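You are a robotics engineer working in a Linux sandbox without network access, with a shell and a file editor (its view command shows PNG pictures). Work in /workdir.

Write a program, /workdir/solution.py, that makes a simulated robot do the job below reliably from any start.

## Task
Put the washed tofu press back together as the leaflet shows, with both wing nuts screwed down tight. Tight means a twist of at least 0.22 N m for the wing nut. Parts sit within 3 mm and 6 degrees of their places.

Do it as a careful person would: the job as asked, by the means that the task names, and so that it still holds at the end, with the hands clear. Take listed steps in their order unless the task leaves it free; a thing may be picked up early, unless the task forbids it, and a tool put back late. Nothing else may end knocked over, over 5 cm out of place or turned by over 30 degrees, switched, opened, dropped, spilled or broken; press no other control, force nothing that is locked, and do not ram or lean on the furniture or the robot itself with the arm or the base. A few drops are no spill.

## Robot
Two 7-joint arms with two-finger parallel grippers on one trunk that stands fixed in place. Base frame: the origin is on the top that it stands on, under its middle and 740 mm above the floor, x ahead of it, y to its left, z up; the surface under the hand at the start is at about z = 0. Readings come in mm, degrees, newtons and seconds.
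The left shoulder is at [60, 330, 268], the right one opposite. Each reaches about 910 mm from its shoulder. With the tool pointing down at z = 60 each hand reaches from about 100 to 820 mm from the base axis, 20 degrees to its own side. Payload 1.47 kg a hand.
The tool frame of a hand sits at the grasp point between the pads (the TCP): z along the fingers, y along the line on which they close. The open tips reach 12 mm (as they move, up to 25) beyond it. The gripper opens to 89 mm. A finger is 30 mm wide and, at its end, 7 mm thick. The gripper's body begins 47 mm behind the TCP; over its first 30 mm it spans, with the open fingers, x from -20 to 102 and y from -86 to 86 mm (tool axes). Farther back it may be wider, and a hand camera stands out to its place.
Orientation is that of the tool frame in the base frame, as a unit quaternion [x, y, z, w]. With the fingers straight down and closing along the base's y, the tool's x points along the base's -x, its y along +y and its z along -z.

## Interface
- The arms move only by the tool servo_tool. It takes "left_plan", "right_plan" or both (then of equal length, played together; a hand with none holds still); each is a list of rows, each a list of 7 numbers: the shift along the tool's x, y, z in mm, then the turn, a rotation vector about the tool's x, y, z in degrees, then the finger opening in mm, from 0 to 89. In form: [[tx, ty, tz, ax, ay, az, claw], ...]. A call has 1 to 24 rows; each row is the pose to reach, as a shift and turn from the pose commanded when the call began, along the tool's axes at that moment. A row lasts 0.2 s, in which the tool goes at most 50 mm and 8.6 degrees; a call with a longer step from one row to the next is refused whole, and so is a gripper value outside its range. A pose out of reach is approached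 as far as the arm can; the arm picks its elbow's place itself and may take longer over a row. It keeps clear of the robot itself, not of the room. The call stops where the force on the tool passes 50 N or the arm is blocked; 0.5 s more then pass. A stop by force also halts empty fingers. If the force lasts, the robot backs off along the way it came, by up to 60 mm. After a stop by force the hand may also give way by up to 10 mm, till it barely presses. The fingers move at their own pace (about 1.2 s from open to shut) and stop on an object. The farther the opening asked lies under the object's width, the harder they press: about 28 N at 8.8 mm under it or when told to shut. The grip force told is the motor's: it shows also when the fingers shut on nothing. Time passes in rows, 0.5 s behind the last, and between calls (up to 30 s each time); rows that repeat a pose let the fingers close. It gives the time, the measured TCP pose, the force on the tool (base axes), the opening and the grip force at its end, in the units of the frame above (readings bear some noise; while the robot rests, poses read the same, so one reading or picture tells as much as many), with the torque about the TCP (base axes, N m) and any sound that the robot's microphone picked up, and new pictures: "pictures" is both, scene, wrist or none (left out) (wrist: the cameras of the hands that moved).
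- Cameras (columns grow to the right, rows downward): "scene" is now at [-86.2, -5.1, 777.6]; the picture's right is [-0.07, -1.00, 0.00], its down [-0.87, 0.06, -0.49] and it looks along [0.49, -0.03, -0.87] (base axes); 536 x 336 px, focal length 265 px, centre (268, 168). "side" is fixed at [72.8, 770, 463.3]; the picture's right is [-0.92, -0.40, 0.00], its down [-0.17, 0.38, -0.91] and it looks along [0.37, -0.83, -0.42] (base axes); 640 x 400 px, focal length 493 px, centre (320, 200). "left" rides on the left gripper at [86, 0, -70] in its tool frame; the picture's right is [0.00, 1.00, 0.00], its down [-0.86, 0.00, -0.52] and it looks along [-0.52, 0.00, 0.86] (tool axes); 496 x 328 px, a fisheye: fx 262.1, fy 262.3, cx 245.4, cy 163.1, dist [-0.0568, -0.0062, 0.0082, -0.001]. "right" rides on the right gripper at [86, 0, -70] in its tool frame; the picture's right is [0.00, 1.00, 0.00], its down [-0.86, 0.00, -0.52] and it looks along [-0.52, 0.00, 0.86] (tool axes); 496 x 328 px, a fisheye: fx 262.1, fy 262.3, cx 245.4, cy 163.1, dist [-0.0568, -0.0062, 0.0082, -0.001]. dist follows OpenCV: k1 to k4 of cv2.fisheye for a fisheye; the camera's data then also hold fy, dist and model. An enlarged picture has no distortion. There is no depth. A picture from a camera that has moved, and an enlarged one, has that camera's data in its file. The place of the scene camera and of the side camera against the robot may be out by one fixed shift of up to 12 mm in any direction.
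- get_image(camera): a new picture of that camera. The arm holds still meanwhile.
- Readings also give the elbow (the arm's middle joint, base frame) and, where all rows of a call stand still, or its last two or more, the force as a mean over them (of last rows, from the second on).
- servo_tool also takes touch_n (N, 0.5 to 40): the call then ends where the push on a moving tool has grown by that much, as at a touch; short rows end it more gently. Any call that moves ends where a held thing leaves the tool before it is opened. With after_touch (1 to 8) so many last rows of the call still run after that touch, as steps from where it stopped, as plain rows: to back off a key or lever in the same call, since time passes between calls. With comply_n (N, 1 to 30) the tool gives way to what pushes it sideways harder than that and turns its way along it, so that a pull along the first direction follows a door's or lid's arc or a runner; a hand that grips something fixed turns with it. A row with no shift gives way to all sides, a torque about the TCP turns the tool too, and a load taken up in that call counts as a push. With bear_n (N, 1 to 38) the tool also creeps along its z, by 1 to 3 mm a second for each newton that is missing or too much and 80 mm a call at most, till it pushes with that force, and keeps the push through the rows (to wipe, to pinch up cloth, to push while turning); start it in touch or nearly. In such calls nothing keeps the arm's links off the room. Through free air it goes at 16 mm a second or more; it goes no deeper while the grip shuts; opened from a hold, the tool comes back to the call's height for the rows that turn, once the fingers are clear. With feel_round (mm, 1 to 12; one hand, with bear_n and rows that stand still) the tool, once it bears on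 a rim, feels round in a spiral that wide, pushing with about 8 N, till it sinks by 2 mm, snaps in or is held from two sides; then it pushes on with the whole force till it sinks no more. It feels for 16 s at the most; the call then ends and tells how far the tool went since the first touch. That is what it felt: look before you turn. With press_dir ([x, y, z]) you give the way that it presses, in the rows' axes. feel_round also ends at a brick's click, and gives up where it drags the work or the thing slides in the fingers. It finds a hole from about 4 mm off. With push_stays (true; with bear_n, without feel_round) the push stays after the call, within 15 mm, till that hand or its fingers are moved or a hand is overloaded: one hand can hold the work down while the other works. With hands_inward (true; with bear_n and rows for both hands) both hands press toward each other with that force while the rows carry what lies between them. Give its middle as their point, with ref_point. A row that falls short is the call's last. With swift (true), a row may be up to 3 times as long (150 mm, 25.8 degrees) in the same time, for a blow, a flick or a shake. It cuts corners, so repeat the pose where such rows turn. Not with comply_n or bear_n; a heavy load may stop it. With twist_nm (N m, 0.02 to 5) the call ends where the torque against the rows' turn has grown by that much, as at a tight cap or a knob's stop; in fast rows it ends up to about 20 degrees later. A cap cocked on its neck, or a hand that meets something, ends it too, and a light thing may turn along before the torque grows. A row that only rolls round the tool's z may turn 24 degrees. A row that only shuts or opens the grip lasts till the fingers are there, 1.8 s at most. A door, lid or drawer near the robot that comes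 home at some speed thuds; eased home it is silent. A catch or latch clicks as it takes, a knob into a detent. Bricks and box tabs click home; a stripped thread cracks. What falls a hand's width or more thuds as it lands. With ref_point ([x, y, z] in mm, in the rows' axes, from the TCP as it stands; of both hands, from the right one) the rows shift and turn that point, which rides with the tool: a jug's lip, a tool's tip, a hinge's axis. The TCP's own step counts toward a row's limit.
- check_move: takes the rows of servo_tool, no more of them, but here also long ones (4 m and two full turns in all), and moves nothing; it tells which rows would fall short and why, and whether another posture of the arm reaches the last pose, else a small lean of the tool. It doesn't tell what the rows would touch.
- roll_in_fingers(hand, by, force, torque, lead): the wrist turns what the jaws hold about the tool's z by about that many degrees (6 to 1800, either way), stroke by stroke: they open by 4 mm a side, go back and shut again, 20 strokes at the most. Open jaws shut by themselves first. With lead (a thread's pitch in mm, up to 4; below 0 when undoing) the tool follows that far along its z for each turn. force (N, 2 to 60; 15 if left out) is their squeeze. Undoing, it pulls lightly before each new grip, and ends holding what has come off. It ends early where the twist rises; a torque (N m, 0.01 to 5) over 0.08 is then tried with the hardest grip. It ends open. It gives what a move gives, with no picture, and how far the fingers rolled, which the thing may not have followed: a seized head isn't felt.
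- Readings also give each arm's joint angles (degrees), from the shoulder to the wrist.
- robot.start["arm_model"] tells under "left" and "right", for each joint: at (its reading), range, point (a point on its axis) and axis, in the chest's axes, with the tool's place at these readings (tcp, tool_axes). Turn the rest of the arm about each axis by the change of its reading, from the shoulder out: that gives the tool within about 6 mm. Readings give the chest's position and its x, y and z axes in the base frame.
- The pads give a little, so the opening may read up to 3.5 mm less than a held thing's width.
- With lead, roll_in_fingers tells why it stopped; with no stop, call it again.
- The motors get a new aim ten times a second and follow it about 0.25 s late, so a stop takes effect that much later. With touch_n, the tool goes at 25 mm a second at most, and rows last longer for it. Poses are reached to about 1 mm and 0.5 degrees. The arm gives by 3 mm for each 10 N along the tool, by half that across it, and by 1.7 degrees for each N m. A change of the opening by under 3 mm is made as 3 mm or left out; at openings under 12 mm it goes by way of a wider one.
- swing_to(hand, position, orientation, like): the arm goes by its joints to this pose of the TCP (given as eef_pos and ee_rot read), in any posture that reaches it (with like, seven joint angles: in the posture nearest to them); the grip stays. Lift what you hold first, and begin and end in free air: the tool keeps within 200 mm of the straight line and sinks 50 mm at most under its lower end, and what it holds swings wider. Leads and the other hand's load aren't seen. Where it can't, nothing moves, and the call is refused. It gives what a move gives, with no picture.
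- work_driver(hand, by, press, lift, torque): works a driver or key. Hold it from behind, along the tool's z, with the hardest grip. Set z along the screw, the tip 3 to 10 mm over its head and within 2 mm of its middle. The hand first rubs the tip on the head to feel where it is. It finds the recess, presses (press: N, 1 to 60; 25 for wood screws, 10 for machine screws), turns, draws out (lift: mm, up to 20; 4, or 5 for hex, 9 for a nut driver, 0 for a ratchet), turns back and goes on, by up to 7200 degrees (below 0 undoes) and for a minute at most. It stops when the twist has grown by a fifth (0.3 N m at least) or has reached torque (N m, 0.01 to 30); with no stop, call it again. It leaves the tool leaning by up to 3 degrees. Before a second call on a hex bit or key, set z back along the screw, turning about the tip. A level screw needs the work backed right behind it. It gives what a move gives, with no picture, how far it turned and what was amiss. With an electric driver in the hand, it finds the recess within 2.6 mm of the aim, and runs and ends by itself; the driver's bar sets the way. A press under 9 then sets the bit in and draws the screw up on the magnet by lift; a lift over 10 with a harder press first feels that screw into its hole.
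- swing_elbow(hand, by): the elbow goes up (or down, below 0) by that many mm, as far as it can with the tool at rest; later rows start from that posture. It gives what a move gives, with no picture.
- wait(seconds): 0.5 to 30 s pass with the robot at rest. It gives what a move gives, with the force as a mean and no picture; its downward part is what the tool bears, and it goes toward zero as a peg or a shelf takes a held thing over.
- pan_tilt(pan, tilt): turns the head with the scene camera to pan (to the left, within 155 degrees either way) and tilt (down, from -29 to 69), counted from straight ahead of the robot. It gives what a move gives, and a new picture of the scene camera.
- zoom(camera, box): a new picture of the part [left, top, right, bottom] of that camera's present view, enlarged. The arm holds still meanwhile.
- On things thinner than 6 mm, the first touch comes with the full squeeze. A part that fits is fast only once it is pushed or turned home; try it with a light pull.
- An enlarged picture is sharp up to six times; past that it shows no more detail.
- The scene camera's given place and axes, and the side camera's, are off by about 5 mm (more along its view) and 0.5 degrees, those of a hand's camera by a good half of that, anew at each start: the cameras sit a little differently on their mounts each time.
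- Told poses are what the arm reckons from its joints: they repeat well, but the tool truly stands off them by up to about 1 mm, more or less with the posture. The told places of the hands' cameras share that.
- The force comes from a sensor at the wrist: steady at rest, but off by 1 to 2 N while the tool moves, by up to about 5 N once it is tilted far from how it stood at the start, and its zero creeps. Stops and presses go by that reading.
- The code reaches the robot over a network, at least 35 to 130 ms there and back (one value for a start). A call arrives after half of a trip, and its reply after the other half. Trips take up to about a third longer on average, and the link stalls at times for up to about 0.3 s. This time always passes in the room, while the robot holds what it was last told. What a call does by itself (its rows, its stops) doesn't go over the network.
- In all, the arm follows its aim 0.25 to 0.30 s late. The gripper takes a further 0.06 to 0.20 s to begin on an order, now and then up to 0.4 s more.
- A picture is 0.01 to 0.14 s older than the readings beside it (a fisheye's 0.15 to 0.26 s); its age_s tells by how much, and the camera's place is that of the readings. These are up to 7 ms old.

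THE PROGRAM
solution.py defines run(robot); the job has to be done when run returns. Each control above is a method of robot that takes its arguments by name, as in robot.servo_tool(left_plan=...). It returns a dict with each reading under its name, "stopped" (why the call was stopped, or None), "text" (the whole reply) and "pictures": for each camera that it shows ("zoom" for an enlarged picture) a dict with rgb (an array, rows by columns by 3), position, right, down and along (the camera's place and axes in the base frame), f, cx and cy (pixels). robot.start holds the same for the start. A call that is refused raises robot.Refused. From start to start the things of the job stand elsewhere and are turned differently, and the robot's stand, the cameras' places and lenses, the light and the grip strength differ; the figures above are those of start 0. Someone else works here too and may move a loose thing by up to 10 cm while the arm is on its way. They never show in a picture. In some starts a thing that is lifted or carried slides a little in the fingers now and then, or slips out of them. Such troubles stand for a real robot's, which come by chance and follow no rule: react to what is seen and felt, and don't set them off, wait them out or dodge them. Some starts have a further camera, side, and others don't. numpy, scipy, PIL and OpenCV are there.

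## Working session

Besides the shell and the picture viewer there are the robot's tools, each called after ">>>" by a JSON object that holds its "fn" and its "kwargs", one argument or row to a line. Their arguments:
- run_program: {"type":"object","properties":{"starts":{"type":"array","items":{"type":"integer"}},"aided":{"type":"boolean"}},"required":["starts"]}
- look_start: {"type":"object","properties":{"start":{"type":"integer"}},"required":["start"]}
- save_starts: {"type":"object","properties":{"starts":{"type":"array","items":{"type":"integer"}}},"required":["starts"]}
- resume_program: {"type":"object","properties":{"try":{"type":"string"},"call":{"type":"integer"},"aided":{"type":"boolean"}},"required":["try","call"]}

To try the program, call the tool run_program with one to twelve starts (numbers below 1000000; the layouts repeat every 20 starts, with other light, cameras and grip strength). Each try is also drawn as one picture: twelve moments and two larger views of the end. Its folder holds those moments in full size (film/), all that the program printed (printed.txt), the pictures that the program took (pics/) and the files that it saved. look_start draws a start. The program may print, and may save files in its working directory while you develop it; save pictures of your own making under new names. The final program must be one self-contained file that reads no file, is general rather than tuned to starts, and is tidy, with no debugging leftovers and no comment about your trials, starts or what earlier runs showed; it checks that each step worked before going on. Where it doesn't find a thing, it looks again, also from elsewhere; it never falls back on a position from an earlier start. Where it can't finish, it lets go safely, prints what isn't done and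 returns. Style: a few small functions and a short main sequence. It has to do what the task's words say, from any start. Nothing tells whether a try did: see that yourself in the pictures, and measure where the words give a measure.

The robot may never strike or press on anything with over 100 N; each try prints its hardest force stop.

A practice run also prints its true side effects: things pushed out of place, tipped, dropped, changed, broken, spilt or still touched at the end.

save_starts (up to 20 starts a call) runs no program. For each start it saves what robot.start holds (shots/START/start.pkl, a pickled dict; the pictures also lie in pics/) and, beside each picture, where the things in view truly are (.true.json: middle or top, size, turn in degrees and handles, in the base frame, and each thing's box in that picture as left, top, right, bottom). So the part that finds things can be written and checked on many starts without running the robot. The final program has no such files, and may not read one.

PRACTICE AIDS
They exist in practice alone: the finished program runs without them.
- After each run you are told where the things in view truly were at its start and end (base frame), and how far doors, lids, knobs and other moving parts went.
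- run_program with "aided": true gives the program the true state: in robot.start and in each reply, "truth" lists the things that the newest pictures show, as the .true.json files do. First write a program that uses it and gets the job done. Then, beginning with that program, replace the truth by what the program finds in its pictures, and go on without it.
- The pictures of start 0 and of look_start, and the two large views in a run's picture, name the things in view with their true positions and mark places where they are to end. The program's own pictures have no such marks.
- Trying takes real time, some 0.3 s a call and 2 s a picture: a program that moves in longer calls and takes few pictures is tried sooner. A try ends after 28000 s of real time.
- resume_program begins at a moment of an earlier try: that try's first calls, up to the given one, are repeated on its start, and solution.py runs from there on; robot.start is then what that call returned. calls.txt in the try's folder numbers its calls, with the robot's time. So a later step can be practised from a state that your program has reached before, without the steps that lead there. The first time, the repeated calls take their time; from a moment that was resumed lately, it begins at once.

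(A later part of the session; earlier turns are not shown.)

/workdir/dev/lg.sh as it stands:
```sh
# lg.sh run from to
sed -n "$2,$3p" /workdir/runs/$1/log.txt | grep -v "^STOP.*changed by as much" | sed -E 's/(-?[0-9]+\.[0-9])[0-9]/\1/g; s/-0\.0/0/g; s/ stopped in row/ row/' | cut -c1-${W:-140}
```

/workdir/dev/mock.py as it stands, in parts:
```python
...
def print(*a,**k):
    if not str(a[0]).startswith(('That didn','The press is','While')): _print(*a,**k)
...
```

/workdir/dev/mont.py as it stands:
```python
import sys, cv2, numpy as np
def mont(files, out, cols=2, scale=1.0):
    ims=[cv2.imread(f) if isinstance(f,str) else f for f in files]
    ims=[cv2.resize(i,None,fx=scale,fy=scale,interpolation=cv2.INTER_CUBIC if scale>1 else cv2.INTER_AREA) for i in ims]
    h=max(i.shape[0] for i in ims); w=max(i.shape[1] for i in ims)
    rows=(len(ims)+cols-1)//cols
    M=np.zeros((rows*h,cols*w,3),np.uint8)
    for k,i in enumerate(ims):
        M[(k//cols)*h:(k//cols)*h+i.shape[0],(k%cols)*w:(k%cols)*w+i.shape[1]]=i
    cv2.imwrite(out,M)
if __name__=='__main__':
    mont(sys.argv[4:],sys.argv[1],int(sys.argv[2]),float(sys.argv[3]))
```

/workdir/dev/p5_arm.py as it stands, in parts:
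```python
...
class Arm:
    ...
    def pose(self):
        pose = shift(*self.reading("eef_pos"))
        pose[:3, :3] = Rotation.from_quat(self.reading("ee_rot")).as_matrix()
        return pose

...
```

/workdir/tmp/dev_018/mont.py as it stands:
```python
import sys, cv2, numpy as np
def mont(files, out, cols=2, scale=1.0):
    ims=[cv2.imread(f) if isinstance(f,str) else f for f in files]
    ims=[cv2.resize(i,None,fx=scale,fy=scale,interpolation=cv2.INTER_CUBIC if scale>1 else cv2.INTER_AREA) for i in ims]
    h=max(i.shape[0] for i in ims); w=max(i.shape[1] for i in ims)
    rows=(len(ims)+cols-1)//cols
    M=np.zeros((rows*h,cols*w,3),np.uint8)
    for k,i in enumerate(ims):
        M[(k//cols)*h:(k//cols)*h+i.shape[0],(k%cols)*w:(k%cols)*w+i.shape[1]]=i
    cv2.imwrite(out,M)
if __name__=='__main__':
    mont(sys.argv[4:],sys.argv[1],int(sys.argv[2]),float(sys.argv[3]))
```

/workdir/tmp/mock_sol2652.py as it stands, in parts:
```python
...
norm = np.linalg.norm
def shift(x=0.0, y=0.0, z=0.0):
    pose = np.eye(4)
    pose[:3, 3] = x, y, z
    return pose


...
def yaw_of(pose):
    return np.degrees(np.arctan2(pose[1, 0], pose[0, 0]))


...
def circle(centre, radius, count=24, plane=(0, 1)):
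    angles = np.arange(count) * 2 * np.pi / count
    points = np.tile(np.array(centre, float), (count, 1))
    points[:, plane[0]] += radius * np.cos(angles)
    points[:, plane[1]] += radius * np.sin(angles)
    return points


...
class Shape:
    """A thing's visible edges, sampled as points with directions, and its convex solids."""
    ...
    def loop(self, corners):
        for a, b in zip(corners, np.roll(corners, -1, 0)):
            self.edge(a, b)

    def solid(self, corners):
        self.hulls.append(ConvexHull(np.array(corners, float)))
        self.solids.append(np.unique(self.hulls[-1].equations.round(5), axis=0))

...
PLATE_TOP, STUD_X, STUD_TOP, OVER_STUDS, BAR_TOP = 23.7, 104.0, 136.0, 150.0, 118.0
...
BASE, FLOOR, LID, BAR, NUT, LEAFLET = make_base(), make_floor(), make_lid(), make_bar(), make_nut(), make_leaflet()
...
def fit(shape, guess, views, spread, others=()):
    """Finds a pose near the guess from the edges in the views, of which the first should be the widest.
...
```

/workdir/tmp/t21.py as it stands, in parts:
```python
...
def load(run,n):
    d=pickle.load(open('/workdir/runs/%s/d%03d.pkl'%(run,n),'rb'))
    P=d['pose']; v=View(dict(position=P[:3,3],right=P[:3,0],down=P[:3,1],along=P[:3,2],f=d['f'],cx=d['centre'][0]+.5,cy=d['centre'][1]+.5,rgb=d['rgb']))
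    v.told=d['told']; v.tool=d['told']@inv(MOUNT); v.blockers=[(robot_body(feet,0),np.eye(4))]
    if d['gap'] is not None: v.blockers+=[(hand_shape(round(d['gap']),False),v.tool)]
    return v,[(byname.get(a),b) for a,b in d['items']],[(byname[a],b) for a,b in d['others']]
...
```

>>> {"fn": "run_program", "kwargs": {
  "starts": [20,22,24,26,29,31,33,35,38,39,41,43]
}}

```text
start 20: the program ran to its end; ended at 1802 s after 1369 calls; force stops 0; side effects: none; picture: runs/030_start20/film.png
truly, at the start (base frame, mm): tofu press base middle [351.0, -34.0, 68.0], turned 34.0 degrees; slotted floor middle [187.0, 252.0, 11.0], turned 85.0 degrees; long side wall middle [363.0, 275.0, 38.0], turned -92.0 degrees; short end wall middle [292.0, -261.0, 36.0], turned 0.0 degrees; long side wall middle [443.0, 272.0, 38.0], turned -92.0 degrees; short end wall middle [292.0, -326.0, 36.0], turned 0.0 degrees; pressing lid middle [382.0, -452.0, 41.0], turned -103.0 degrees; cross bar middle [484.0, -462.0, 20.0], turned 77.0 degrees; wing nut middle [172.0, 116.0, 9.0], turned 171.0 degrees; wing nut middle [246.0, -458.0, 17.0], turned 178.0 degrees; first tofu press board middle [348.0, 276.0, 9.0], turned -92.0 degrees; tofu press leaflet middle [622.0, -40.0, 133.0], turned -90.0 degrees; second tofu press board middle [357.0, -357.0, 9.0], turned -90.0 degrees
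truly, at the end (base frame, mm): tofu press base middle [348.0, -48.0, 68.0], turned 27.0 degrees; slotted floor middle [348.0, -47.0, 30.0], turned 27.0 degrees; long side wall middle [366.0, -81.0, 49.0], turned -153.0 degrees; short end wall middle [282.0, -83.0, 52.0], turned -63.0 degrees; long side wall middle [332.0, -15.0, 49.0], turned -153.0 degrees; short end wall middle [416.0, -13.0, 52.0], turned 117.0 degrees; pressing lid middle [350.0, -48.0, 69.0], turned -152.0 degrees; cross bar middle [349.0, -48.0, 110.0], turned 27.0 degrees; wing nut middle [256.0, -96.0, 128.0], turned -5.0 degrees; wing nut middle [440.0, 0.0, 131.0], turned 124.0 degrees
That didn't work: the long wall slipped out.
That didn't work: a move was refused: row 1 steps farther than a row can; nothing moved.
That didn't work: a move was refused: row 1 steps farther than a row can; nothing moved.
The press is together and both wing nuts are tight.

start 22: the program ran to its end; ended at 2572 s after 1539 calls; force stops 0; side effects: none; picture: runs/030_start22/film.png
truly, at the start (base frame, mm): tofu press base middle [297.0, -13.0, 68.0], turned 158.0 degrees; slotted floor middle [246.0, 369.0, 19.0], turned -98.0 degrees; long side wall middle [338.0, 267.0, 38.0], turned -87.0 degrees; short end wall middle [220.0, -220.0, 36.0], turned 13.0 degrees; long side wall middle [418.0, 271.0, 38.0], turned -87.0 degrees; short end wall middle [234.0, -284.0, 36.0], turned 13.0 degrees; pressing lid middle [342.0, -368.0, 41.0], turned 113.0 degrees; cross bar middle [413.0, -274.0, 24.0], turned -77.0 degrees; wing nut middle [57.0, 227.0, 9.0], turned -156.0 degrees; wing nut middle [226.0, -350.0, 17.0], turned -30.0 degrees; first tofu press board middle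 [323.0, 266.0, 9.0], turned -87.0 degrees; tofu press leaflet middle [585.0, 10.0, 133.0], turned -90.0 degrees; second tofu press board middle [304.0, -298.0, 9.0], turned -77.0 degrees
truly, at the end (base frame, mm): tofu press base middle [297.0, -14.0, 68.0], turned 158.0 degrees; slotted floor middle [297.0, -14.0, 30.0], turned -22.0 degrees; long side wall middle [311.0, 21.0, 49.0], turned -22.0 degrees; short end wall middle [368.0, -41.0, 52.0], turned 68.0 degrees; long side wall middle [283.0, -47.0, 49.0], turned -22.0 degrees; short end wall middle [226.0, 15.0, 52.0], turned 68.0 degrees; pressing lid middle [297.0, -14.0, 69.0], turned 158.0 degrees; cross bar middle [298.0, -13.0, 110.0], turned -22.0 degrees; wing nut middle [109.0, 275.0, 9.0], turned -132.0 degrees; wing nut middle [229.0, -351.0, 17.0], turned -30.0 degrees
That didn't work: the slotted floor is held so that the hand is in the way.
That didn't work: the slotted floor slipped out.
That didn't work: the wing nut slipped out.
That didn't work: the wing nut lies where it can be neither taken nor pushed.
That didn't work: the wing nut lies where it can be neither taken nor pushed.
That didn't work: the wing nut lies where it can be neither taken nor pushed.
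That didn't work: the wing nut lies where it can be neither taken nor pushed.
That didn't work: the wing nut can't be got hold of.
That didn't work: the wing nut can't be got hold of.
That didn't work: the wing nut can't be got hold of.
That didn't work: the wing nut can't be got hold of.
That didn't work: the wing nut can't be got hold of.
That didn't work: the wing nut can't be got hold of.
That didn't work: the wing nut can't be got hold of.
Not done: the wing nut can't be got hold of. The wing nuts are not tight. Not in place: wing nut, wing nut.

start 24: the program ran to its end; ended at 2155 s after 1304 calls; force stops 0; side effects: none; picture: runs/030_start24/film.png
truly, at the start (base frame, mm): tofu press base middle [246.0, 120.0, 68.0], turned -3.0 degrees; slotted floor middle [172.0, 516.0, 17.0], turned -175.0 degrees; long side wall middle [326.0, 417.0, 38.0], turned -89.0 degrees; short end wall middle [213.0, -127.0, 36.0], turned 12.0 degrees; long side wall middle [406.0, 418.0, 38.0], turned -89.0 degrees; short end wall middle [226.0, -191.0, 36.0], turned 12.0 degrees; pressing lid middle [302.0, -236.0, 41.0], turned 20.0 degrees; cross bar middle [405.0, -185.0, 24.0], turned -78.0 degrees; wing nut middle [192.0, 292.0, 17.0], turned 78.0 degrees; wing nut middle [238.0, -325.0, 17.0], turned 58.0 degrees; tofu press leaflet middle [582.0, 116.0, 133.0], turned -92.0 degrees; first tofu press board middle [311.0, 416.0, 9.0], turned -89.0 degrees; second tofu press board middle [296.0, -207.0, 9.0], turned -78.0 degrees
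truly, at the end (base frame, mm): tofu press base middle [245.0, 137.0, 68.0], turned -4.0 degrees; slotted floor middle [245.0, 137.0, 30.0], turned 176.0 degrees; long side wall middle [248.0, 174.0, 49.0], turned 176.0 degrees; short end wall middle [321.0, 132.0, 52.0], turned -94.0 degrees; long side wall middle [243.0, 100.0, 49.0], turned 176.0 degrees; short end wall middle [169.0, 142.0, 52.0], turned -94.0 degrees; pressing lid middle [246.0, 137.0, 69.0], turned -4.0 degrees; cross bar middle [245.0, 137.0, 110.0], turned -4.0 degrees; wing nut middle [349.0, 130.0, 129.0], turned 56.0 degrees; wing nut middle [141.0, 145.0, 129.0], turned 130.0 degrees
That didn't work: the slotted floor slipped out.
That didn't work: the slotted floor can't be got hold of.
The press is together and both wing nuts are tight.

start 26: the program ran to its end; ended at 1917 s after 1427 calls; force stops 0; side effects: none; picture: runs/030_start26/film.png
truly, at the start (base frame, mm): tofu press base middle [277.0, 52.0, 68.0], turned 156.0 degrees; slotted floor middle [223.0, 389.0, 17.0], turned 43.0 degrees; long side wall middle [368.0, 348.0, 38.0], turned -93.0 degrees; short end wall middle [281.0, -126.0, 36.0], turned -3.0 degrees; long side wall middle [448.0, 343.0, 38.0], turned -93.0 degrees; short end wall middle [277.0, -191.0, 36.0], turned -3.0 degrees; pressing lid middle [353.0, -346.0, 41.0], turned -101.0 degrees; cross bar middle [452.0, -232.0, 24.0], turned -93.0 degrees; wing nut middle [174.0, 276.0, 9.0], turned -161.0 degrees; wing nut middle [241.0, -335.0, 17.0], turned -145.0 degrees; tofu press leaflet middle [623.0, 61.0, 133.0], turned -90.0 degrees; first tofu press board middle [353.0, 349.0, 9.0], turned -93.0 degrees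; second tofu press board middle [340.0, -225.0, 9.0], turned -93.0 degrees
truly, at the end (base frame, mm): tofu press base middle [256.0, 39.0, 68.0], turned 142.0 degrees; slotted floor middle [257.0, 39.0, 30.0], turned -38.0 degrees; long side wall middle [278.0, 68.0, 49.0], turned -38.0 degrees; short end wall middle [316.0, -8.0, 52.0], turned 52.0 degrees; long side wall middle [233.0, 9.0, 49.0], turned 143.0 degrees; short end wall middle [195.0, 85.0, 52.0], turned -128.0 degrees; pressing lid middle [257.0, 40.0, 69.0], turned -38.0 degrees; cross bar middle [257.0, 39.0, 110.0], turned -38.0 degrees; wing nut middle [339.0, -25.0, 128.0], turned 158.0 degrees; wing nut middle [174.0, 102.0, 131.0], turned -15.0 degrees
That didn't work: the long wall doesn't sit in its place.
The press is together and both wing nuts are tight.

start 29: the program ran to its end; ended at 1684 s after 1264 calls; force stops 0; side effects: none; picture: runs/030_start29/film.png
truly, at the start (base frame, mm): tofu press base middle [256.0, 57.0, 68.0], turned 104.0 degrees; slotted floor middle [254.0, 307.0, 21.0], turned 61.0 degrees; long side wall middle [367.0, 382.0, 38.0], turned -85.0 degrees; short end wall middle [284.0, -157.0, 36.0], turned 3.0 degrees; long side wall middle [447.0, 389.0, 38.0], turned -85.0 degrees; short end wall middle [287.0, -222.0, 36.0], turned 3.0 degrees; pressing lid middle [363.0, -374.0, 41.0], turned -70.0 degrees; cross bar middle [466.0, -242.0, 24.0], turned -87.0 degrees; wing nut middle [213.0, 402.0, 17.0], turned 100.0 degrees; wing nut middle [150.0, -141.0, 9.0], turned -81.0 degrees; tofu press leaflet middle [619.0, 89.0, 133.0], turned -90.0 degrees; first tofu press board middle [352.0, 381.0, 9.0], turned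 -85.0 degrees; second tofu press board middle [354.0, -248.0, 9.0], turned -87.0 degrees
truly, at the end (base frame, mm): tofu press base middle [231.0, 38.0, 68.0], turned 91.0 degrees; slotted floor middle [232.0, 38.0, 30.0], turned 91.0 degrees; long side wall middle [269.0, 39.0, 49.0], turned -89.0 degrees; short end wall middle [233.0, -37.0, 52.0], turned 1.0 degrees; long side wall middle [195.0, 38.0, 49.0], turned -89.0 degrees; short end wall middle [230.0, 114.0, 52.0], turned 1.0 degrees; pressing lid middle [232.0, 39.0, 69.0], turned 91.0 degrees; cross bar middle [231.0, 38.0, 110.0], turned -89.0 degrees; wing nut middle [229.0, 142.0, 130.0], turned 176.0 degrees; wing nut middle [234.0, -66.0, 129.0], turned -159.0 degrees
That didn't work: the base has been moved.
The press is together and both wing nuts are tight.

start 31: the program ran to its end; ended at 1272 s after 970 calls; force stops 0; side effects: none; picture: runs/030_start31/film.png
truly, at the start (base frame, mm): tofu press base middle [345.0, 61.0, 68.0], turned -98.0 degrees; slotted floor middle [219.0, 465.0, 17.0], turned -163.0 degrees; long side wall middle [371.0, 395.0, 38.0], turned -89.0 degrees; short end wall middle [295.0, -140.0, 36.0], turned 0.0 degrees; long side wall middle [451.0, 397.0, 38.0], turned -89.0 degrees; short end wall middle [295.0, -205.0, 36.0], turned 0.0 degrees; pressing lid middle [416.0, -338.0, 41.0], turned -38.0 degrees; cross bar middle [474.0, -137.0, 21.0], turned 99.0 degrees; wing nut middle [201.0, 331.0, 8.0], turned -120.0 degrees; wing nut middle [283.0, -359.0, 17.0], turned 124.0 degrees; tofu press leaflet middle [635.0, 60.0, 133.0], turned -90.0 degrees; first tofu press board middle [356.0, 395.0, 9.0], turned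 -89.0 degrees; second tofu press board middle [360.0, -235.0, 9.0], turned -90.0 degrees
truly, at the end (base frame, mm): tofu press base middle [346.0, 57.0, 68.0], turned -98.0 degrees; slotted floor middle [346.0, 57.0, 30.0], turned 82.0 degrees; long side wall middle [382.0, 52.0, 49.0], turned -98.0 degrees; short end wall middle [335.0, -19.0, 52.0], turned -7.0 degrees; long side wall middle [309.0, 62.0, 49.0], turned -98.0 degrees; short end wall middle [356.0, 132.0, 52.0], turned 172.0 degrees; pressing lid middle [345.0, 57.0, 69.0], turned 82.0 degrees; cross bar middle [346.0, 57.0, 110.0], turned 82.0 degrees; wing nut middle [360.0, 160.0, 129.0], turned 62.0 degrees; wing nut middle [332.0, -46.0, 129.0], turned 42.0 degrees
That didn't work: the long wall slipped out.
The press is together and both wing nuts are tight.

start 33: the program ran to its end; ended at 1611 s after 1159 calls; force stops 0; side effects: none; picture: runs/030_start33/film.png
truly, at the start (base frame, mm): tofu press base middle [373.0, -41.0, 68.0], turned -134.0 degrees; slotted floor middle [239.0, 220.0, 17.0], turned -113.0 degrees; long side wall middle [386.0, 260.0, 38.0], turned -89.0 degrees; short end wall middle [301.0, -253.0, 36.0], turned -4.0 degrees; long side wall middle [466.0, 261.0, 38.0], turned -89.0 degrees; short end wall middle [296.0, -318.0, 36.0], turned -4.0 degrees; pressing lid middle [397.0, -475.0, 41.0], turned 90.0 degrees; cross bar middle [509.0, -345.0, 16.0], turned -21.0 degrees; wing nut middle [119.0, 221.0, 9.0], turned 101.0 degrees; wing nut middle [237.0, -474.0, 17.0], turned -72.0 degrees; tofu press leaflet middle [635.0, -40.0, 133.0], turned -90.0 degrees; first tofu press board middle [371.0, 260.0, 9.0],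 turned -89.0 degrees; second tofu press board middle [359.0, -353.0, 9.0], turned -94.0 degrees
truly, at the end (base frame, mm): tofu press base middle [372.0, -40.0, 68.0], turned -134.0 degrees; slotted floor middle [373.0, -40.0, 30.0], turned -134.0 degrees; long side wall middle [399.0, -66.0, 49.0], turned -134.0 degrees; short end wall middle [320.0, -95.0, 52.0], turned -44.0 degrees; long side wall middle [346.0, -14.0, 49.0], turned -134.0 degrees; short end wall middle [426.0, 15.0, 52.0], turned 136.0 degrees; pressing lid middle [373.0, -40.0, 69.0], turned 46.0 degrees; cross bar middle [373.0, -41.0, 110.0], turned 46.0 degrees; wing nut middle [445.0, 34.0, 129.0], turned -27.0 degrees; wing nut middle [300.0, -115.0, 129.0], turned -116.0 degrees
The press is together and both wing nuts are tight.

start 35: the program ran to its end; ended at 2000 s after 1468 calls; force stops 0; side effects: none; picture: runs/030_start35/film.png
truly, at the start (base frame, mm): tofu press base middle [345.0, 108.0, 68.0], turned -161.0 degrees; slotted floor middle [224.0, 529.0, 16.0], turned 172.0 degrees; long side wall middle [372.0, 435.0, 38.0], turned -101.0 degrees; short end wall middle [279.0, -110.0, 36.0], turned -7.0 degrees; long side wall middle [450.0, 419.0, 38.0], turned -101.0 degrees; short end wall middle [271.0, -175.0, 36.0], turned -7.0 degrees; pressing lid middle [365.0, -272.0, 41.0], turned -97.0 degrees; cross bar middle [443.0, -226.0, 24.0], turned -97.0 degrees; wing nut middle [166.0, 322.0, 9.0], turned 28.0 degrees; wing nut middle [252.0, -287.0, 17.0], turned 151.0 degrees; first tofu press board middle [357.0, 438.0, 9.0], turned -101.0 degrees; tofu press leaflet middle [604.0, 39.0, 133.0], turned -90.0 degrees; second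 tofu press board middle [332.0, -212.0, 9.0], turned -97.0 degrees
truly, at the end (base frame, mm): tofu press base middle [344.0, 111.0, 68.0], turned -161.0 degrees; slotted floor middle [344.0, 111.0, 30.0], turned -161.0 degrees; long side wall middle [355.0, 75.0, 49.0], turned -161.0 degrees; short end wall middle [272.0, 86.0, 52.0], turned -71.0 degrees; long side wall middle [332.0, 145.0, 49.0], turned 19.0 degrees; short end wall middle [416.0, 134.0, 52.0], turned -71.0 degrees; pressing lid middle [344.0, 111.0, 69.0], turned -161.0 degrees; cross bar middle [343.0, 110.0, 110.0], turned -162.0 degrees; wing nut middle [245.0, 77.0, 129.0], turned -11.0 degrees; wing nut middle [442.0, 144.0, 129.0], turned 131.0 degrees
That didn't work: the long wall slipped out.
That didn't work: the wing nut can't be got hold of.
That didn't work: the wing nut slipped out.
The press is together and both wing nuts are tight.

start 38: the program ran to its end; ended at 1274 s after 952 calls; force stops 0; side effects: none; picture: runs/030_start38/film.png
truly, at the start (base frame, mm): tofu press base middle [297.0, -31.0, 68.0], turned -18.0 degrees; slotted floor middle [259.0, 275.0, 22.0], turned -83.0 degrees; long side wall middle [363.0, 248.0, 38.0], turned -83.0 degrees; short end wall middle [283.0, -237.0, 36.0], turned 6.0 degrees; long side wall middle [443.0, 258.0, 38.0], turned -83.0 degrees; short end wall middle [290.0, -302.0, 36.0], turned 6.0 degrees; pressing lid middle [404.0, -375.0, 41.0], turned -84.0 degrees; cross bar middle [484.0, -435.0, 19.0], turned -90.0 degrees; wing nut middle [177.0, 219.0, 9.0], turned 135.0 degrees; wing nut middle [304.0, -378.0, 17.0], turned -64.0 degrees; tofu press leaflet middle [631.0, -62.0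, 133.0], turned -90.0 degrees; second tofu press board middle [358.0, -325.0, 9.0], turned -84.0 degrees
truly, at the end (base frame, mm): tofu press base middle [292.0, -34.0, 68.0], turned -20.0 degrees; slotted floor middle [293.0, -34.0, 30.0], turned -20.0 degrees; long side wall middle [305.0, 1.0, 49.0], turned -19.0 degrees; short end wall middle [364.0, -59.0, 52.0], turned 70.0 degrees; long side wall middle [279.0, -69.0, 49.0], turned -19.0 degrees; short end wall middle [220.0, -9.0, 52.0], turned -110.0 degrees; pressing lid middle [293.0, -34.0, 69.0], turned -20.0 degrees; cross bar middle [293.0, -33.0, 110.0], turned -20.0 degrees; wing nut middle [194.0, 1.0, 129.0], turned -10.0 degrees; wing nut middle [390.0, -69.0, 129.0], turned 34.0 degrees
The press is together and both wing nuts are tight.

start 39: the program ran to its end; ended at 1614 s after 1186 calls; force stops 0; side effects: none; picture: runs/030_start39/film.png
truly, at the start (base frame, mm): tofu press base middle [270.0, 72.0, 68.0], turned 171.0 degrees; slotted floor middle [184.0, 454.0, 15.0], turned 6.0 degrees; long side wall middle [371.0, 390.0, 38.0], turned -80.0 degrees; short end wall middle [291.0, -105.0, 36.0], turned 2.0 degrees; long side wall middle [450.0, 403.0, 38.0], turned -80.0 degrees; short end wall middle [293.0, -170.0, 36.0], turned 2.0 degrees; pressing lid middle [386.0, -310.0, 41.0], turned 66.0 degrees; cross bar middle [471.0, -193.0, 24.0], turned -88.0 degrees; wing nut middle [220.0, 373.0, 17.0], turned 24.0 degrees; wing nut middle [240.0, -298.0, 17.0], turned 146.0 degrees; tofu press leaflet middle [635.0, 60.0, 133.0], turned -90.0 degrees; first tofu press board middle [357.0, 387.0, 9.0], turned -80.0 degrees; second tofu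 press board middle [359.0, -197.0, 9.0], turned -88.0 degrees
truly, at the end (base frame, mm): tofu press base middle [269.0, 72.0, 68.0], turned 172.0 degrees; slotted floor middle [269.0, 73.0, 30.0], turned -8.0 degrees; long side wall middle [274.0, 109.0, 49.0], turned -8.0 degrees; short end wall middle [344.0, 61.0, 52.0], turned -98.0 degrees; long side wall middle [263.0, 36.0, 49.0], turned 172.0 degrees; short end wall middle [193.0, 83.0, 52.0], turned 82.0 degrees; pressing lid middle [270.0, 72.0, 69.0], turned 172.0 degrees; cross bar middle [269.0, 72.0, 110.0], turned -8.0 degrees; wing nut middle [372.0, 58.0, 129.0], turned 83.0 degrees; wing nut middle [166.0, 87.0, 129.0], turned -67.0 degrees
That didn't work: the wing nut slipped out.
The press is together and both wing nuts are tight.

start 41: the program ran to its end; ended at 1295 s after 993 calls; force stops 0; side effects: none; picture: runs/030_start41/film.png
truly, at the start (base frame, mm): tofu press base middle [289.0, 123.0, 68.0], turned -8.0 degrees; slotted floor middle [197.0, 496.0, 14.0], turned 169.0 degrees; long side wall middle [371.0, 396.0, 38.0], turned -96.0 degrees; short end wall middle [256.0, -146.0, 36.0], turned 10.0 degrees; long side wall middle [451.0, 388.0, 38.0], turned -96.0 degrees; short end wall middle [267.0, -210.0, 36.0], turned 10.0 degrees; pressing lid middle [353.0, -338.0, 41.0], turned -68.0 degrees; cross bar middle [407.0, -102.0, 20.0], turned 130.0 degrees; wing nut middle [200.0, 403.0, 9.0], turned -27.0 degrees; wing nut middle [264.0, -361.0, 17.0], turned 5.0 degrees; tofu press leaflet middle [630.0, 45.0, 133.0], turned -90.0 degrees; first tofu press board middle [357.0, 398.0, 9.0], turned -96.0 degrees; second tofu press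 board middle [336.0, -228.0, 9.0], turned -80.0 degrees
truly, at the end (base frame, mm): tofu press base middle [289.0, 124.0, 68.0], turned -8.0 degrees; slotted floor middle [290.0, 124.0, 30.0], turned 173.0 degrees; long side wall middle [294.0, 161.0, 49.0], turned 172.0 degrees; short end wall middle [364.0, 114.0, 52.0], turned 82.0 degrees; long side wall middle [284.0, 87.0, 49.0], turned 172.0 degrees; short end wall middle [214.0, 134.0, 52.0], turned -97.0 degrees; pressing lid middle [290.0, 125.0, 69.0], turned -8.0 degrees; cross bar middle [290.0, 124.0, 110.0], turned 172.0 degrees; wing nut middle [392.0, 110.0, 129.0], turned 53.0 degrees; wing nut middle [186.0, 137.0, 129.0], turned 170.0 degrees
The press is together and both wing nuts are tight.

start 43: the program ran to its end; ended at 1753 s after 1278 calls; force stops 0; side effects: none; picture: runs/030_start43/film.png
truly, at the start (base frame, mm): tofu press base middle [300.0, 59.0, 68.0], turned -79.0 degrees; slotted floor middle [263.0, 462.0, 22.0], turned -112.0 degrees; long side wall middle [378.0, 391.0, 38.0], turned -90.0 degrees; short end wall middle [239.0, -184.0, 36.0], turned 10.0 degrees; long side wall middle [458.0, 392.0, 38.0], turned -90.0 degrees; short end wall middle [251.0, -248.0, 36.0], turned 10.0 degrees; pressing lid middle [370.0, -313.0, 41.0], turned -80.0 degrees; cross bar middle [430.0, -246.0, 24.0], turned -80.0 degrees; wing nut middle [254.0, 324.0, 17.0], turned -38.0 degrees; wing nut middle [262.0, -322.0, 17.0], turned 121.0 degrees; first tofu press board middle [363.0, 391.0, 9.0], turned -90.0 degrees; tofu press leaflet middle [631.0, 51.0, 133.0], turned -90.0 degrees
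truly, at the end (base frame, mm): tofu press base middle [301.0, 65.0, 68.0], turned -82.0 degrees; slotted floor middle [301.0, 64.0, 30.0], turned -82.0 degrees; long side wall middle [337.0, 70.0, 49.0], turned -82.0 degrees; short end wall middle [311.0, -11.0, 52.0], turned 8.0 degrees; long side wall middle [264.0, 60.0, 49.0], turned -82.0 degrees; short end wall middle [290.0, 140.0, 52.0], turned 8.0 degrees; pressing lid middle [301.0, 64.0, 69.0], turned 98.0 degrees; cross bar middle [301.0, 65.0, 110.0], turned -82.0 degrees; wing nut middle [286.0, 168.0, 129.0], turned -38.0 degrees; wing nut middle [316.0, -38.0, 129.0], turned 40.0 degrees
That didn't work: the short wall slipped out.
That didn't work: the wing nut slipped out.
The press is together and both wing nuts are tight.
```

```bash
cd /workdir; for n in 20 26 29; do echo == $n; grep -E "^(steps|TROUBLE)" runs/030_start$n/log.txt | sed -E 's/0\.([0-9][0-9])/\1/g' | cut -c1-250; done
```

```text
== 20
TROUBLE the long wall slipped out
TROUBLE a move was refused: row 1 steps farther than a row can; nothing moved
TROUBLE a move was refused: row 1 steps farther than a row can; nothing moved
steps -01 22.43 16.80 [20 -30 -10] [-05 -03 -05 00 06 10 22 24]
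steps 00 38.74 17.10 [40 -30 -50] [-01 -05 -03 -05 00 05 10 13 15 12 14 13 14 16 14 16 14 15 15 16 16 16 17 17]
steps 00 31.34 17.10 [-4.90 10 10] [-08 -10 -09 00 10 22 23 28 29 31 32 30 31 33 31 35 33]
steps 00 95.62 17.10 [1.00 -60 -60] [-01 -02 -03 -05 -03 01 06 11 14 15 15 17 15 16 17 21 23 20 25 23 19 26 23 20 26 22 29 24 20 29 22 29 22 29 25 20 26 23 22 29 24 22 27 24 24 21 29 27 28 29 28 27 29 26 25 22 28 24 22 29 24 21 27 23 22]
steps 00 71.42 17.10 [40 -3.10 -80] [-05 -03 -04 -06 -05 00 02 06 15 21 19 21 21 21 19 27 24 23 24 23 25 23 25 24 25 24 25 27 30 28 29 28 29 30 30 30 31 30 34 31 28 31 30 27 32 30 30 31 29 31 30 29 31 31 33 31]
steps -01 33.32 17.50 [3.50 -50 -70] [00 00 -03 -02 -04 -02 04 06 21 28 28 31 30 32 32 35 32 35 35]
steps -01 22.89 17.50 [1.10 10 -90] [-07 -04 -01 -06 09 11 32 41 50]
steps 00 34.32 17.10 [1.60 -1.20 -1.10] [-02 -02 -03 -04 -06 00 01 07 18 34 20 38 25 33 32 29 34 29 40 33]
== 26
TROUBLE the long wall doesn't sit in its place
steps -01 22.22 17.20 [-10 -3.60 20] [-02 -05 -04 -03 02 15 21 22]
steps -01 26.24 17.20 [2.80 10 -40] [-07 -06 -02 07 12 11 14 17 16 16 19 17]
steps -01 42.59 17.20 [40 -30 -20] [-06 -07 -06 -04 00 -01 18 24 24 25 27 26 26 28 27 29 31 29 30 32 30 32 31 32 34 32 35 35]
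steps -01 94.46 17.20 [10 -20 -10] [-04 -03 -02 -05 -06 -03 00 12 14 14 14 15 21 16 15 23 20 22 27 25 17 25 19 26 21 27 22 27 23 22 26 26 26 27 27 26 24 23 19 28 24 21 29 22 27 23 20 29 25 22 30 23 23 22 27 23 22 28 23 24 21 30 24 23]
steps 00 71.59 17.20 [00 -50 00] [-04 -04 -06 -06 -06 -03 01 09 17 20 20 22 26 24 27 26 28 26 29 28 29 29 28 28 26 27 25 24 21 27 25 24 24 25 24 23 25 24 25 24 26 27 24 28 28 26 27 26 28 29 31 29 29 30 30 31]
steps 00 35.34 17.20 [-10 -30 00] [-07 -08 -10 -08 -06 01 08 23 25 29 30 27 31 32 32 31 31 32 32 34 33]
steps -01 24.34 17.20 [20 -1.30 -10] [-02 -05 -02 -08 -06 -04 06 15 19 46]
steps 01 41.31 17.20 [20 -30 -20] [-09 -11 -11 -08 -09 -04 00 13 24 24 29 30 30 31 31 30 31 33 31 29 32 31 32 31 32 34 34]
== 29
TROUBLE the base has been moved
steps 02 454 16.80 [-20 20 20] [-03 -04 -07 00 02 11 08 09 10 10 11 11 12 11 12 12 13 12 15 15 15 14 15 16 17 19]
steps 02 91.70 16.80 [-40 3.40 -10] [-05 -03 -03 -05 -06 -01 08 08 08 08 08 07 06 08 07 07 08 08 08 08 09 07 07 09 08 09 08 09 09 08 10 10 10 11 09 10 11 12 12 11 13 11 12 12 11 12 12 12 14 11 12 11 12 13 13 11 12 12 15 12 11 12 13 13 10 14 12 14 15 
steps 02 24.55 17.20 [-3.00 1.00 00] [-12 -14 -14 -02 -11 02 05 22 34 38]
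steps 02 71.27 17.20 [-40 10 10] [-04 -05 -04 -06 -07 -05 02 10 13 15 17 14 15 14 16 22 16 21 20 23 22 25 28 25 28 25 23 24 21 27 27 25 27 29 26 26 22 35 32 33 34 28 35 26 35 25 33 39 36]
steps 03 23.95 17.20 [-3.40 00 10] [-11 -04 -07 -11 00 07 13 29 43 50]
steps 02 32.13 17.20 [-60 00 60] [-02 -05 -03 -01 02 12 10 21 26 27 30 34 29 34 32 32 35 43]
```

```bash
cd /workdir; for n in 20 26; do echo == $n; sed -n '/SAVED state8/,$p' runs/030_start$n/log.txt | grep -E "^#[0-9]+ nut|^steps|^SAVED|^TROUBLE|^turn.*stopped" | awk '/^#/{printf "%s ", $4; next} /^turn/{printf "(stop) "; next} {printf "\n%s %s: ", $1, $3}'; echo; done
```

```text
== 20

SAVED nut: 124.39 124.25 123.68 123.24 122.33 121.93 121.33 (stop) 120.61 
TROUBLE move: 119.30 117.27 (stop) 116.95 
SAVED nut: 120.20 (stop) 120.70 (stop) 120.76 (stop) 120.76 (stop) 120.33 (stop) 120.42 (stop) 120.43 (stop) 120.51 (stop) 120.43 (stop) 120.78 (stop) 120.81 120.34 (stop) 120.06 (stop) 120.12 (stop) 120.08 (stop) 119.25 121.07 
TROUBLE move: 
SAVED nut: 121.83 110.59 (stop) 117.18 
SAVED nut: 117.76 
steps 22.43: 117.27 119.96 
steps 38.74: 120.19 117.53 
steps 31.34: 117.59 120.19 
steps 95.62: 120.06 
steps 71.42: 119.91 
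steps 33.32: 119.22 117.51 
steps 22.89: 117.30 119.46 
steps 34.32: 119.33 
== 26

SAVED nut: 124.49 123.91 122.91 122.23 121.93 121.31 (stop) 120.80 (stop) 121.13 (stop) 121.02 (stop) 121.10 (stop) 120.48 (stop) 120.65 (stop) 120.44 (stop) 120.22 (stop) 120.94 (stop) 120.68 (stop) 120.59 (stop) 120.77 (stop) 120.51 (stop) 120.19 (stop) 120.74 (stop) 120.40 (stop) 119.46 
SAVED nut: 117.52 117.69 118.00 118.00 118.48 
steps 22.22: 117.92 119.38 121.60 
steps 26.24: 120.33 117.59 
steps 42.59: 117.78 120.39 
steps 94.46: 119.88 
steps 71.59: 119.27 
steps 35.34: 119.41 116.75 
steps 24.34: 116.54 119.51 
steps 41.31: 119.66 
```

```bash
cd /workdir; grep -E "^#[0-9]+ nut" runs/030_start26/log.txt | awk '{printf "%s ", $1}' | cut -c1-200; echo; F=$(grep -E "^#[0-9]+ nut" runs/030_start26/log.txt | awk 'NR==2||NR==9||NR==14||NR==40{printf "runs/030_start26/d%03d.png ", substr($1,2)}'); python3 dev/mont.py tmp/m.png 4 0.7 $F
```

```text
#121 #122 #123 #124 #125 #126 #127 #128 #129 #130 #131 #132 #133 #134 #149 #150 #151 #152 #153 #154 #155 #156 #157 #158 #159 #160 #161 #162 #163 #164 #165 #166 #167 #168 #169 #170 #171 #172 #173 #179 
```

View /workdir/tmp/m.png

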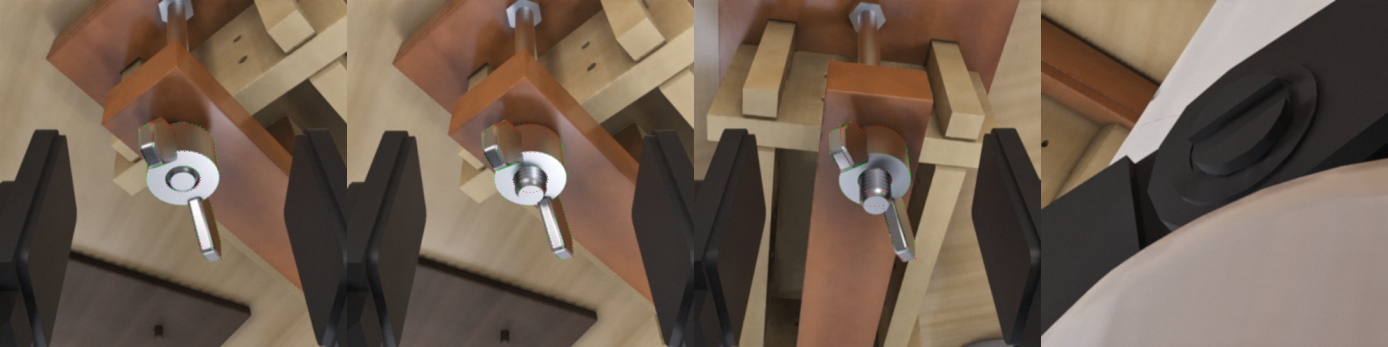

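```bash
cd /workdir; L=$(grep -n "^#179 nut" runs/030_start26/log.txt | cut -d: -f1); W=120 bash dev/lg.sh 030_start26 $((L-8)) $((L+8)); python3 - <<'EOF'
import pickle,numpy as np
np.set_printoptions(precision=2,suppress=True)
for n in (178,179,180,181,182):
    d=pickle.load(open('/workdir/runs/030_start26/d%03d.pkl'%n,'rb')); print(n,d['pose'][:3,3],d['pose'][:3,2],d['f'],d['gap'],d['items'][0][0],d['items'][0][1][:3,3])
EOF
```

```text
locate press 0.6 [256 40 -0.8] -37.2 0.5
#175 pick_out
locate press 0.6 [256 40 -0.4] 142.8 0.1
#176 pick_out
locate press 0.6 [256 40 0.6] 142.6 0.2
#177 pick_out
locate press 0.7 [256 40 0.0] 142.2 0.6
#178 pick_out
#179 nut 0.0 118.0 [0.0 0 0.0 0.0 0.0 0.0]
#180 nut 0.0 118.0 [0.0 0 0.0 0.0 0.0 0.0]
#181 base 0.4 [-0.3 0.0 -0.1 0 0 0.4]
#182 nut 0.8 118.4 [0.3 1.3 0.7 0.6 0.1 0.0]
gripped 18.0 [-0.1 -2.9 0.2] [0 0.0 0]
steps 0 22.2 17.2 [-0.1 -3.6 0.2] [0 0 0 0 0.0 0.1 0.2 0.2]
#183 nut 0.8 117.9 [0 -0.3 -0.5 0.4 -0.1 0.1]
#184 nut 0.3 119.3 [-0.3 -3.8 -0.3 0.2 0 5.3]
#185 nut 0.7 121.6 [2.8 -5.2 1.9 -0.9 0 9.9]
178 [-94.26   8.71 765.09] [ 0.  0. -1.] 861.6666666666666 None leaflet [543.71  57.29   1.77]
179 [  45.98 -802.15  311.75] [-0.26  0.44 -0.86] 1303.4 55.7 wing nut [339.03 -24.87 118.  ]
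180 [  45.98 -802.15  311.75] [-0.26  0.44 -0.86] 1303.4 55.7 wing nut [339.03 -24.87 118.  ]
181 [456.73  -6.29 326.76] [-0.51 -0.07 -0.86] 530.8 55.7 base [255.92  39.52  -0.11]
182 [456.73  -6.29 326.76] [-0.51 -0.07 -0.86] 1222.4 55.7 wing nut [340.15 -23.27 118.48]
```

```bash
cd /workdir; cat > tmp/t23.py <<'EOF'
exec(open('/workdir/tmp/t21.py').read().split("if __name__")[0])
import re
def make_tip(r,ch):
    tip=Shape(0.5); tip.loop(circle((0,0,0),r,40)); tip.solid(np.vstack([circle((0,0,0),r,40),circle((0,0,-ch),4,40)])); return tip
def tip_height(v,pose,tip):
    res=[]
    for dz in (-1.5,0,1.5):
        p,share,_=fit(tip,shift(*pose[:2,3],STUD_TOP+dz),[v],(0.2,0.2,1,0.01,0.01,0.01),[(NUT,pose)])
        res.append((share,p))
    share,p=max(res,key=lambda r:r[0]); return share,p
if __name__=='__main__':
  run=sys.argv[1]; L=open('/workdir/runs/%s/log.txt'%run).read().splitlines()
  for l in L:
    m=re.match(r'#(\d+) nut ([\d.]+) ([\d.]+)',l)
    if l.startswith(('SAVED state9','SAVED state10')): print(l[:20])
    if l.startswith('turn'): print('t%.0f%s'%(float(l.split()[1]),'!' if 'stopped' in l else ''),end=' ')
    if l.startswith('steps'): print('s%.0f'%float(l.split()[2]),end=' ')
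    if m and float(m.group(2))>0.6:
        v,items,_=load(run,int(m.group(1))); pose=items[0][1]; out=[]
        for r in (3.2,):
            share,p=tip_height(v,pose,make_tip(r,0.8)); out.append('%.2f (%.2f)'%(pose[2,3]+STUD_TOP-p[2,3],share))
        print('#%s %.2f ->'%(m.group(1),pose[2,3]),*out,'yaw %.0f'%yaw_of(pose))
EOF
python3 tmp/t23.py 030_start31
```

```text
t230 #95 124.24 -> 125.74 (0.00) yaw -169
t180 #96 123.86 -> 123.46 (0.98) yaw 38
t207 #97 123.64 -> 122.86 (0.65) yaw -143
t207 #98 122.71 -> 122.34 (0.60) yaw 38
t207 #99 121.73 -> 121.80 (0.57) yaw -140
t209 #100 121.06 -> 121.20 (0.57) yaw 40
t209 #101 120.44 -> 120.39 (0.61) yaw -140
t209 #102 119.55 -> 119.70 (0.66) yaw 40
t209 #103 119.08 -> 119.37 (0.76) yaw -142
t207 #104 119.04 -> 118.71 (0.86) yaw 37
t206 #105 118.63 -> 118.14 (0.74) yaw -141
t152 #106 118.19 -> 117.80 (0.80) yaw 90
SAVED state9 nut t 7
t230 #114 124.23 -> 125.73 (0.00) yaw 35
t180 #115 123.66 -> 123.47 (0.84) yaw -117
t208 #116 122.94 -> 122.98 (0.53) yaw 65
t209 #117 122.10 -> 123.33 (0.51) yaw -116
t209 #118 121.75 -> 121.70 (0.40) yaw 65
t209 #119 121.12 -> 121.21 (0.50) yaw -118
t207 #120 120.51 -> 120.54 (0.59) yaw 62
t207 #121 119.68 -> 119.55 (0.68) yaw -115
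t209 #122 119.18 -> 119.34 (0.78) yaw 63
t207 #123 119.10 -> 118.99 (0.81) yaw -118
t207 #124 118.57 -> 118.40 (0.77) yaw 62
t207! #125 117.74 -> 117.79 (0.80) yaw -110
SAVED state10 nut t 
#126 118.47 -> 117.36 (0.60) yaw 89
s54 #127 117.77 -> 117.82 (0.75) yaw 59
#128 117.83 -> 117.83 (0.86) yaw -110
s30 #129 118.41 -> 117.83 (0.77) yaw -116
#130 117.61 -> 117.80 (0.90) yaw 58
s39 #131 117.71 -> 117.72 (0.73) yaw 43
#132 118.33 -> 117.59 (0.88) yaw -115
s25 #133 118.35 -> 117.80 (0.80) yaw -117
#134 117.71 -> 117.72 (0.85) yaw 42
s25 #135 117.68 -> 117.70 (0.70) yaw 42
#136 118.29 -> 117.52 (0.86) yaw -116
s25 #137 118.64 -> 117.75 (0.78) yaw -118
```

```bash
cd /workdir; cat > tmp/t24.py <<'EOF'
exec(open('/workdir/tmp/t23.py').read().split("if __name__=='__main__':\n  run")[0])
import glob
tip=make_tip(float(sys.argv[1]),0.8)
for d in sorted(glob.glob('/workdir/runs/030_start*')):
    run=d.split('/')[-1]; L=open(d+'/log.txt').read().splitlines()
    ns=[int(m.group(1)) for l in L for m in [re.match(r'#(\d+) nut ([\d.]+)',l)] if m and float(m.group(2))>0.6][-8:]
    R={}
    for n in ns:
        v,items,_=load(run,n); pose=items[0][1]; share,p=tip_height(v,pose,tip)
        key=next((k for k in R if norm(np.array(k)-pose[:2,3])<60),tuple(pose[:2,3]))
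        R.setdefault(key,[]).append('%.2f'%(pose[2,3]+STUD_TOP-p[2,3]-118)+('?' if share<0.5 else ''))
    print(run[4:],' | '.join(' '.join(r) for r in R.values()))
EOF
python3 tmp/t24.py 3.2
```

```text
start20 2.07 1.63 1.40 1.44 1.66 1.46 | -1.38 -1.47
start22 
start24 -0.48 -0.23 -0.17 -0.44 | -0.24 -0.19 -0.36 -0.31
start26 2.13 1.95 1.67 1.48 1.67 1.68 | -1.30 -1.15
start29 -1.15 -0.75 -0.60 -0.70 | 0.44 0.16 0.41 0.53
start31 -0.20 -0.28 -0.28 -0.30 | -0.41 -0.20 -0.48 -0.25
start33 -0.57 -0.35 -0.38 -0.35 | -0.04 0.12 -0.11 0.13
start35 -0.59 -0.35 -0.57 -0.22 | -0.12 -0.02 -0.17 0.05
start38 -0.59 -0.43 -0.52 -0.39 | -0.41 -0.26 -0.09 -0.05
start39 0.15 -0.07 -0.24 -0.04 | -0.30 -0.22 -0.18 -0.22
start41 -0.15 -0.28 -0.21 -0.20 | -0.53 -0.65 -0.41 -0.25
start43 -0.22 -0.50 -0.24 -0.43 | -1.17 -0.50 -0.58 -0.47
```

```bash
cd /workdir; cat > dev/ev.sh <<'EOF'
# ev.sh run 'from-pattern' count : events after the pattern
sed -n "/$2/,\$p" /workdir/runs/$1/log.txt | grep -E "^(plan|grip |TROUBLE|stuck|locate|STOP|nudge|SHORT|SAVED|refused|unwind|swing|felt|press_home|#.*(refind|sits))" | sed -E 's/(-?[0-9]+\.[0-9])[0-9]/\1/g; s/-0\.0/0/g; s/\] \[.*\]/]/; s/\(right hand\)|\(left hand\)//; s/; the commanded.*//; s/wing nut/nut/; s/^(#[0-9]+ refind [a-z ]+ [0-9.]+).*/\1/; s/^(grip [0-9.]+).*/\1/' | cut -c1-${W:-90} | sed -n "${4:-1},$3p"
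EOF
bash dev/ev.sh 030_start22 "SAVED state8" 62
```

```text
(no output)
```

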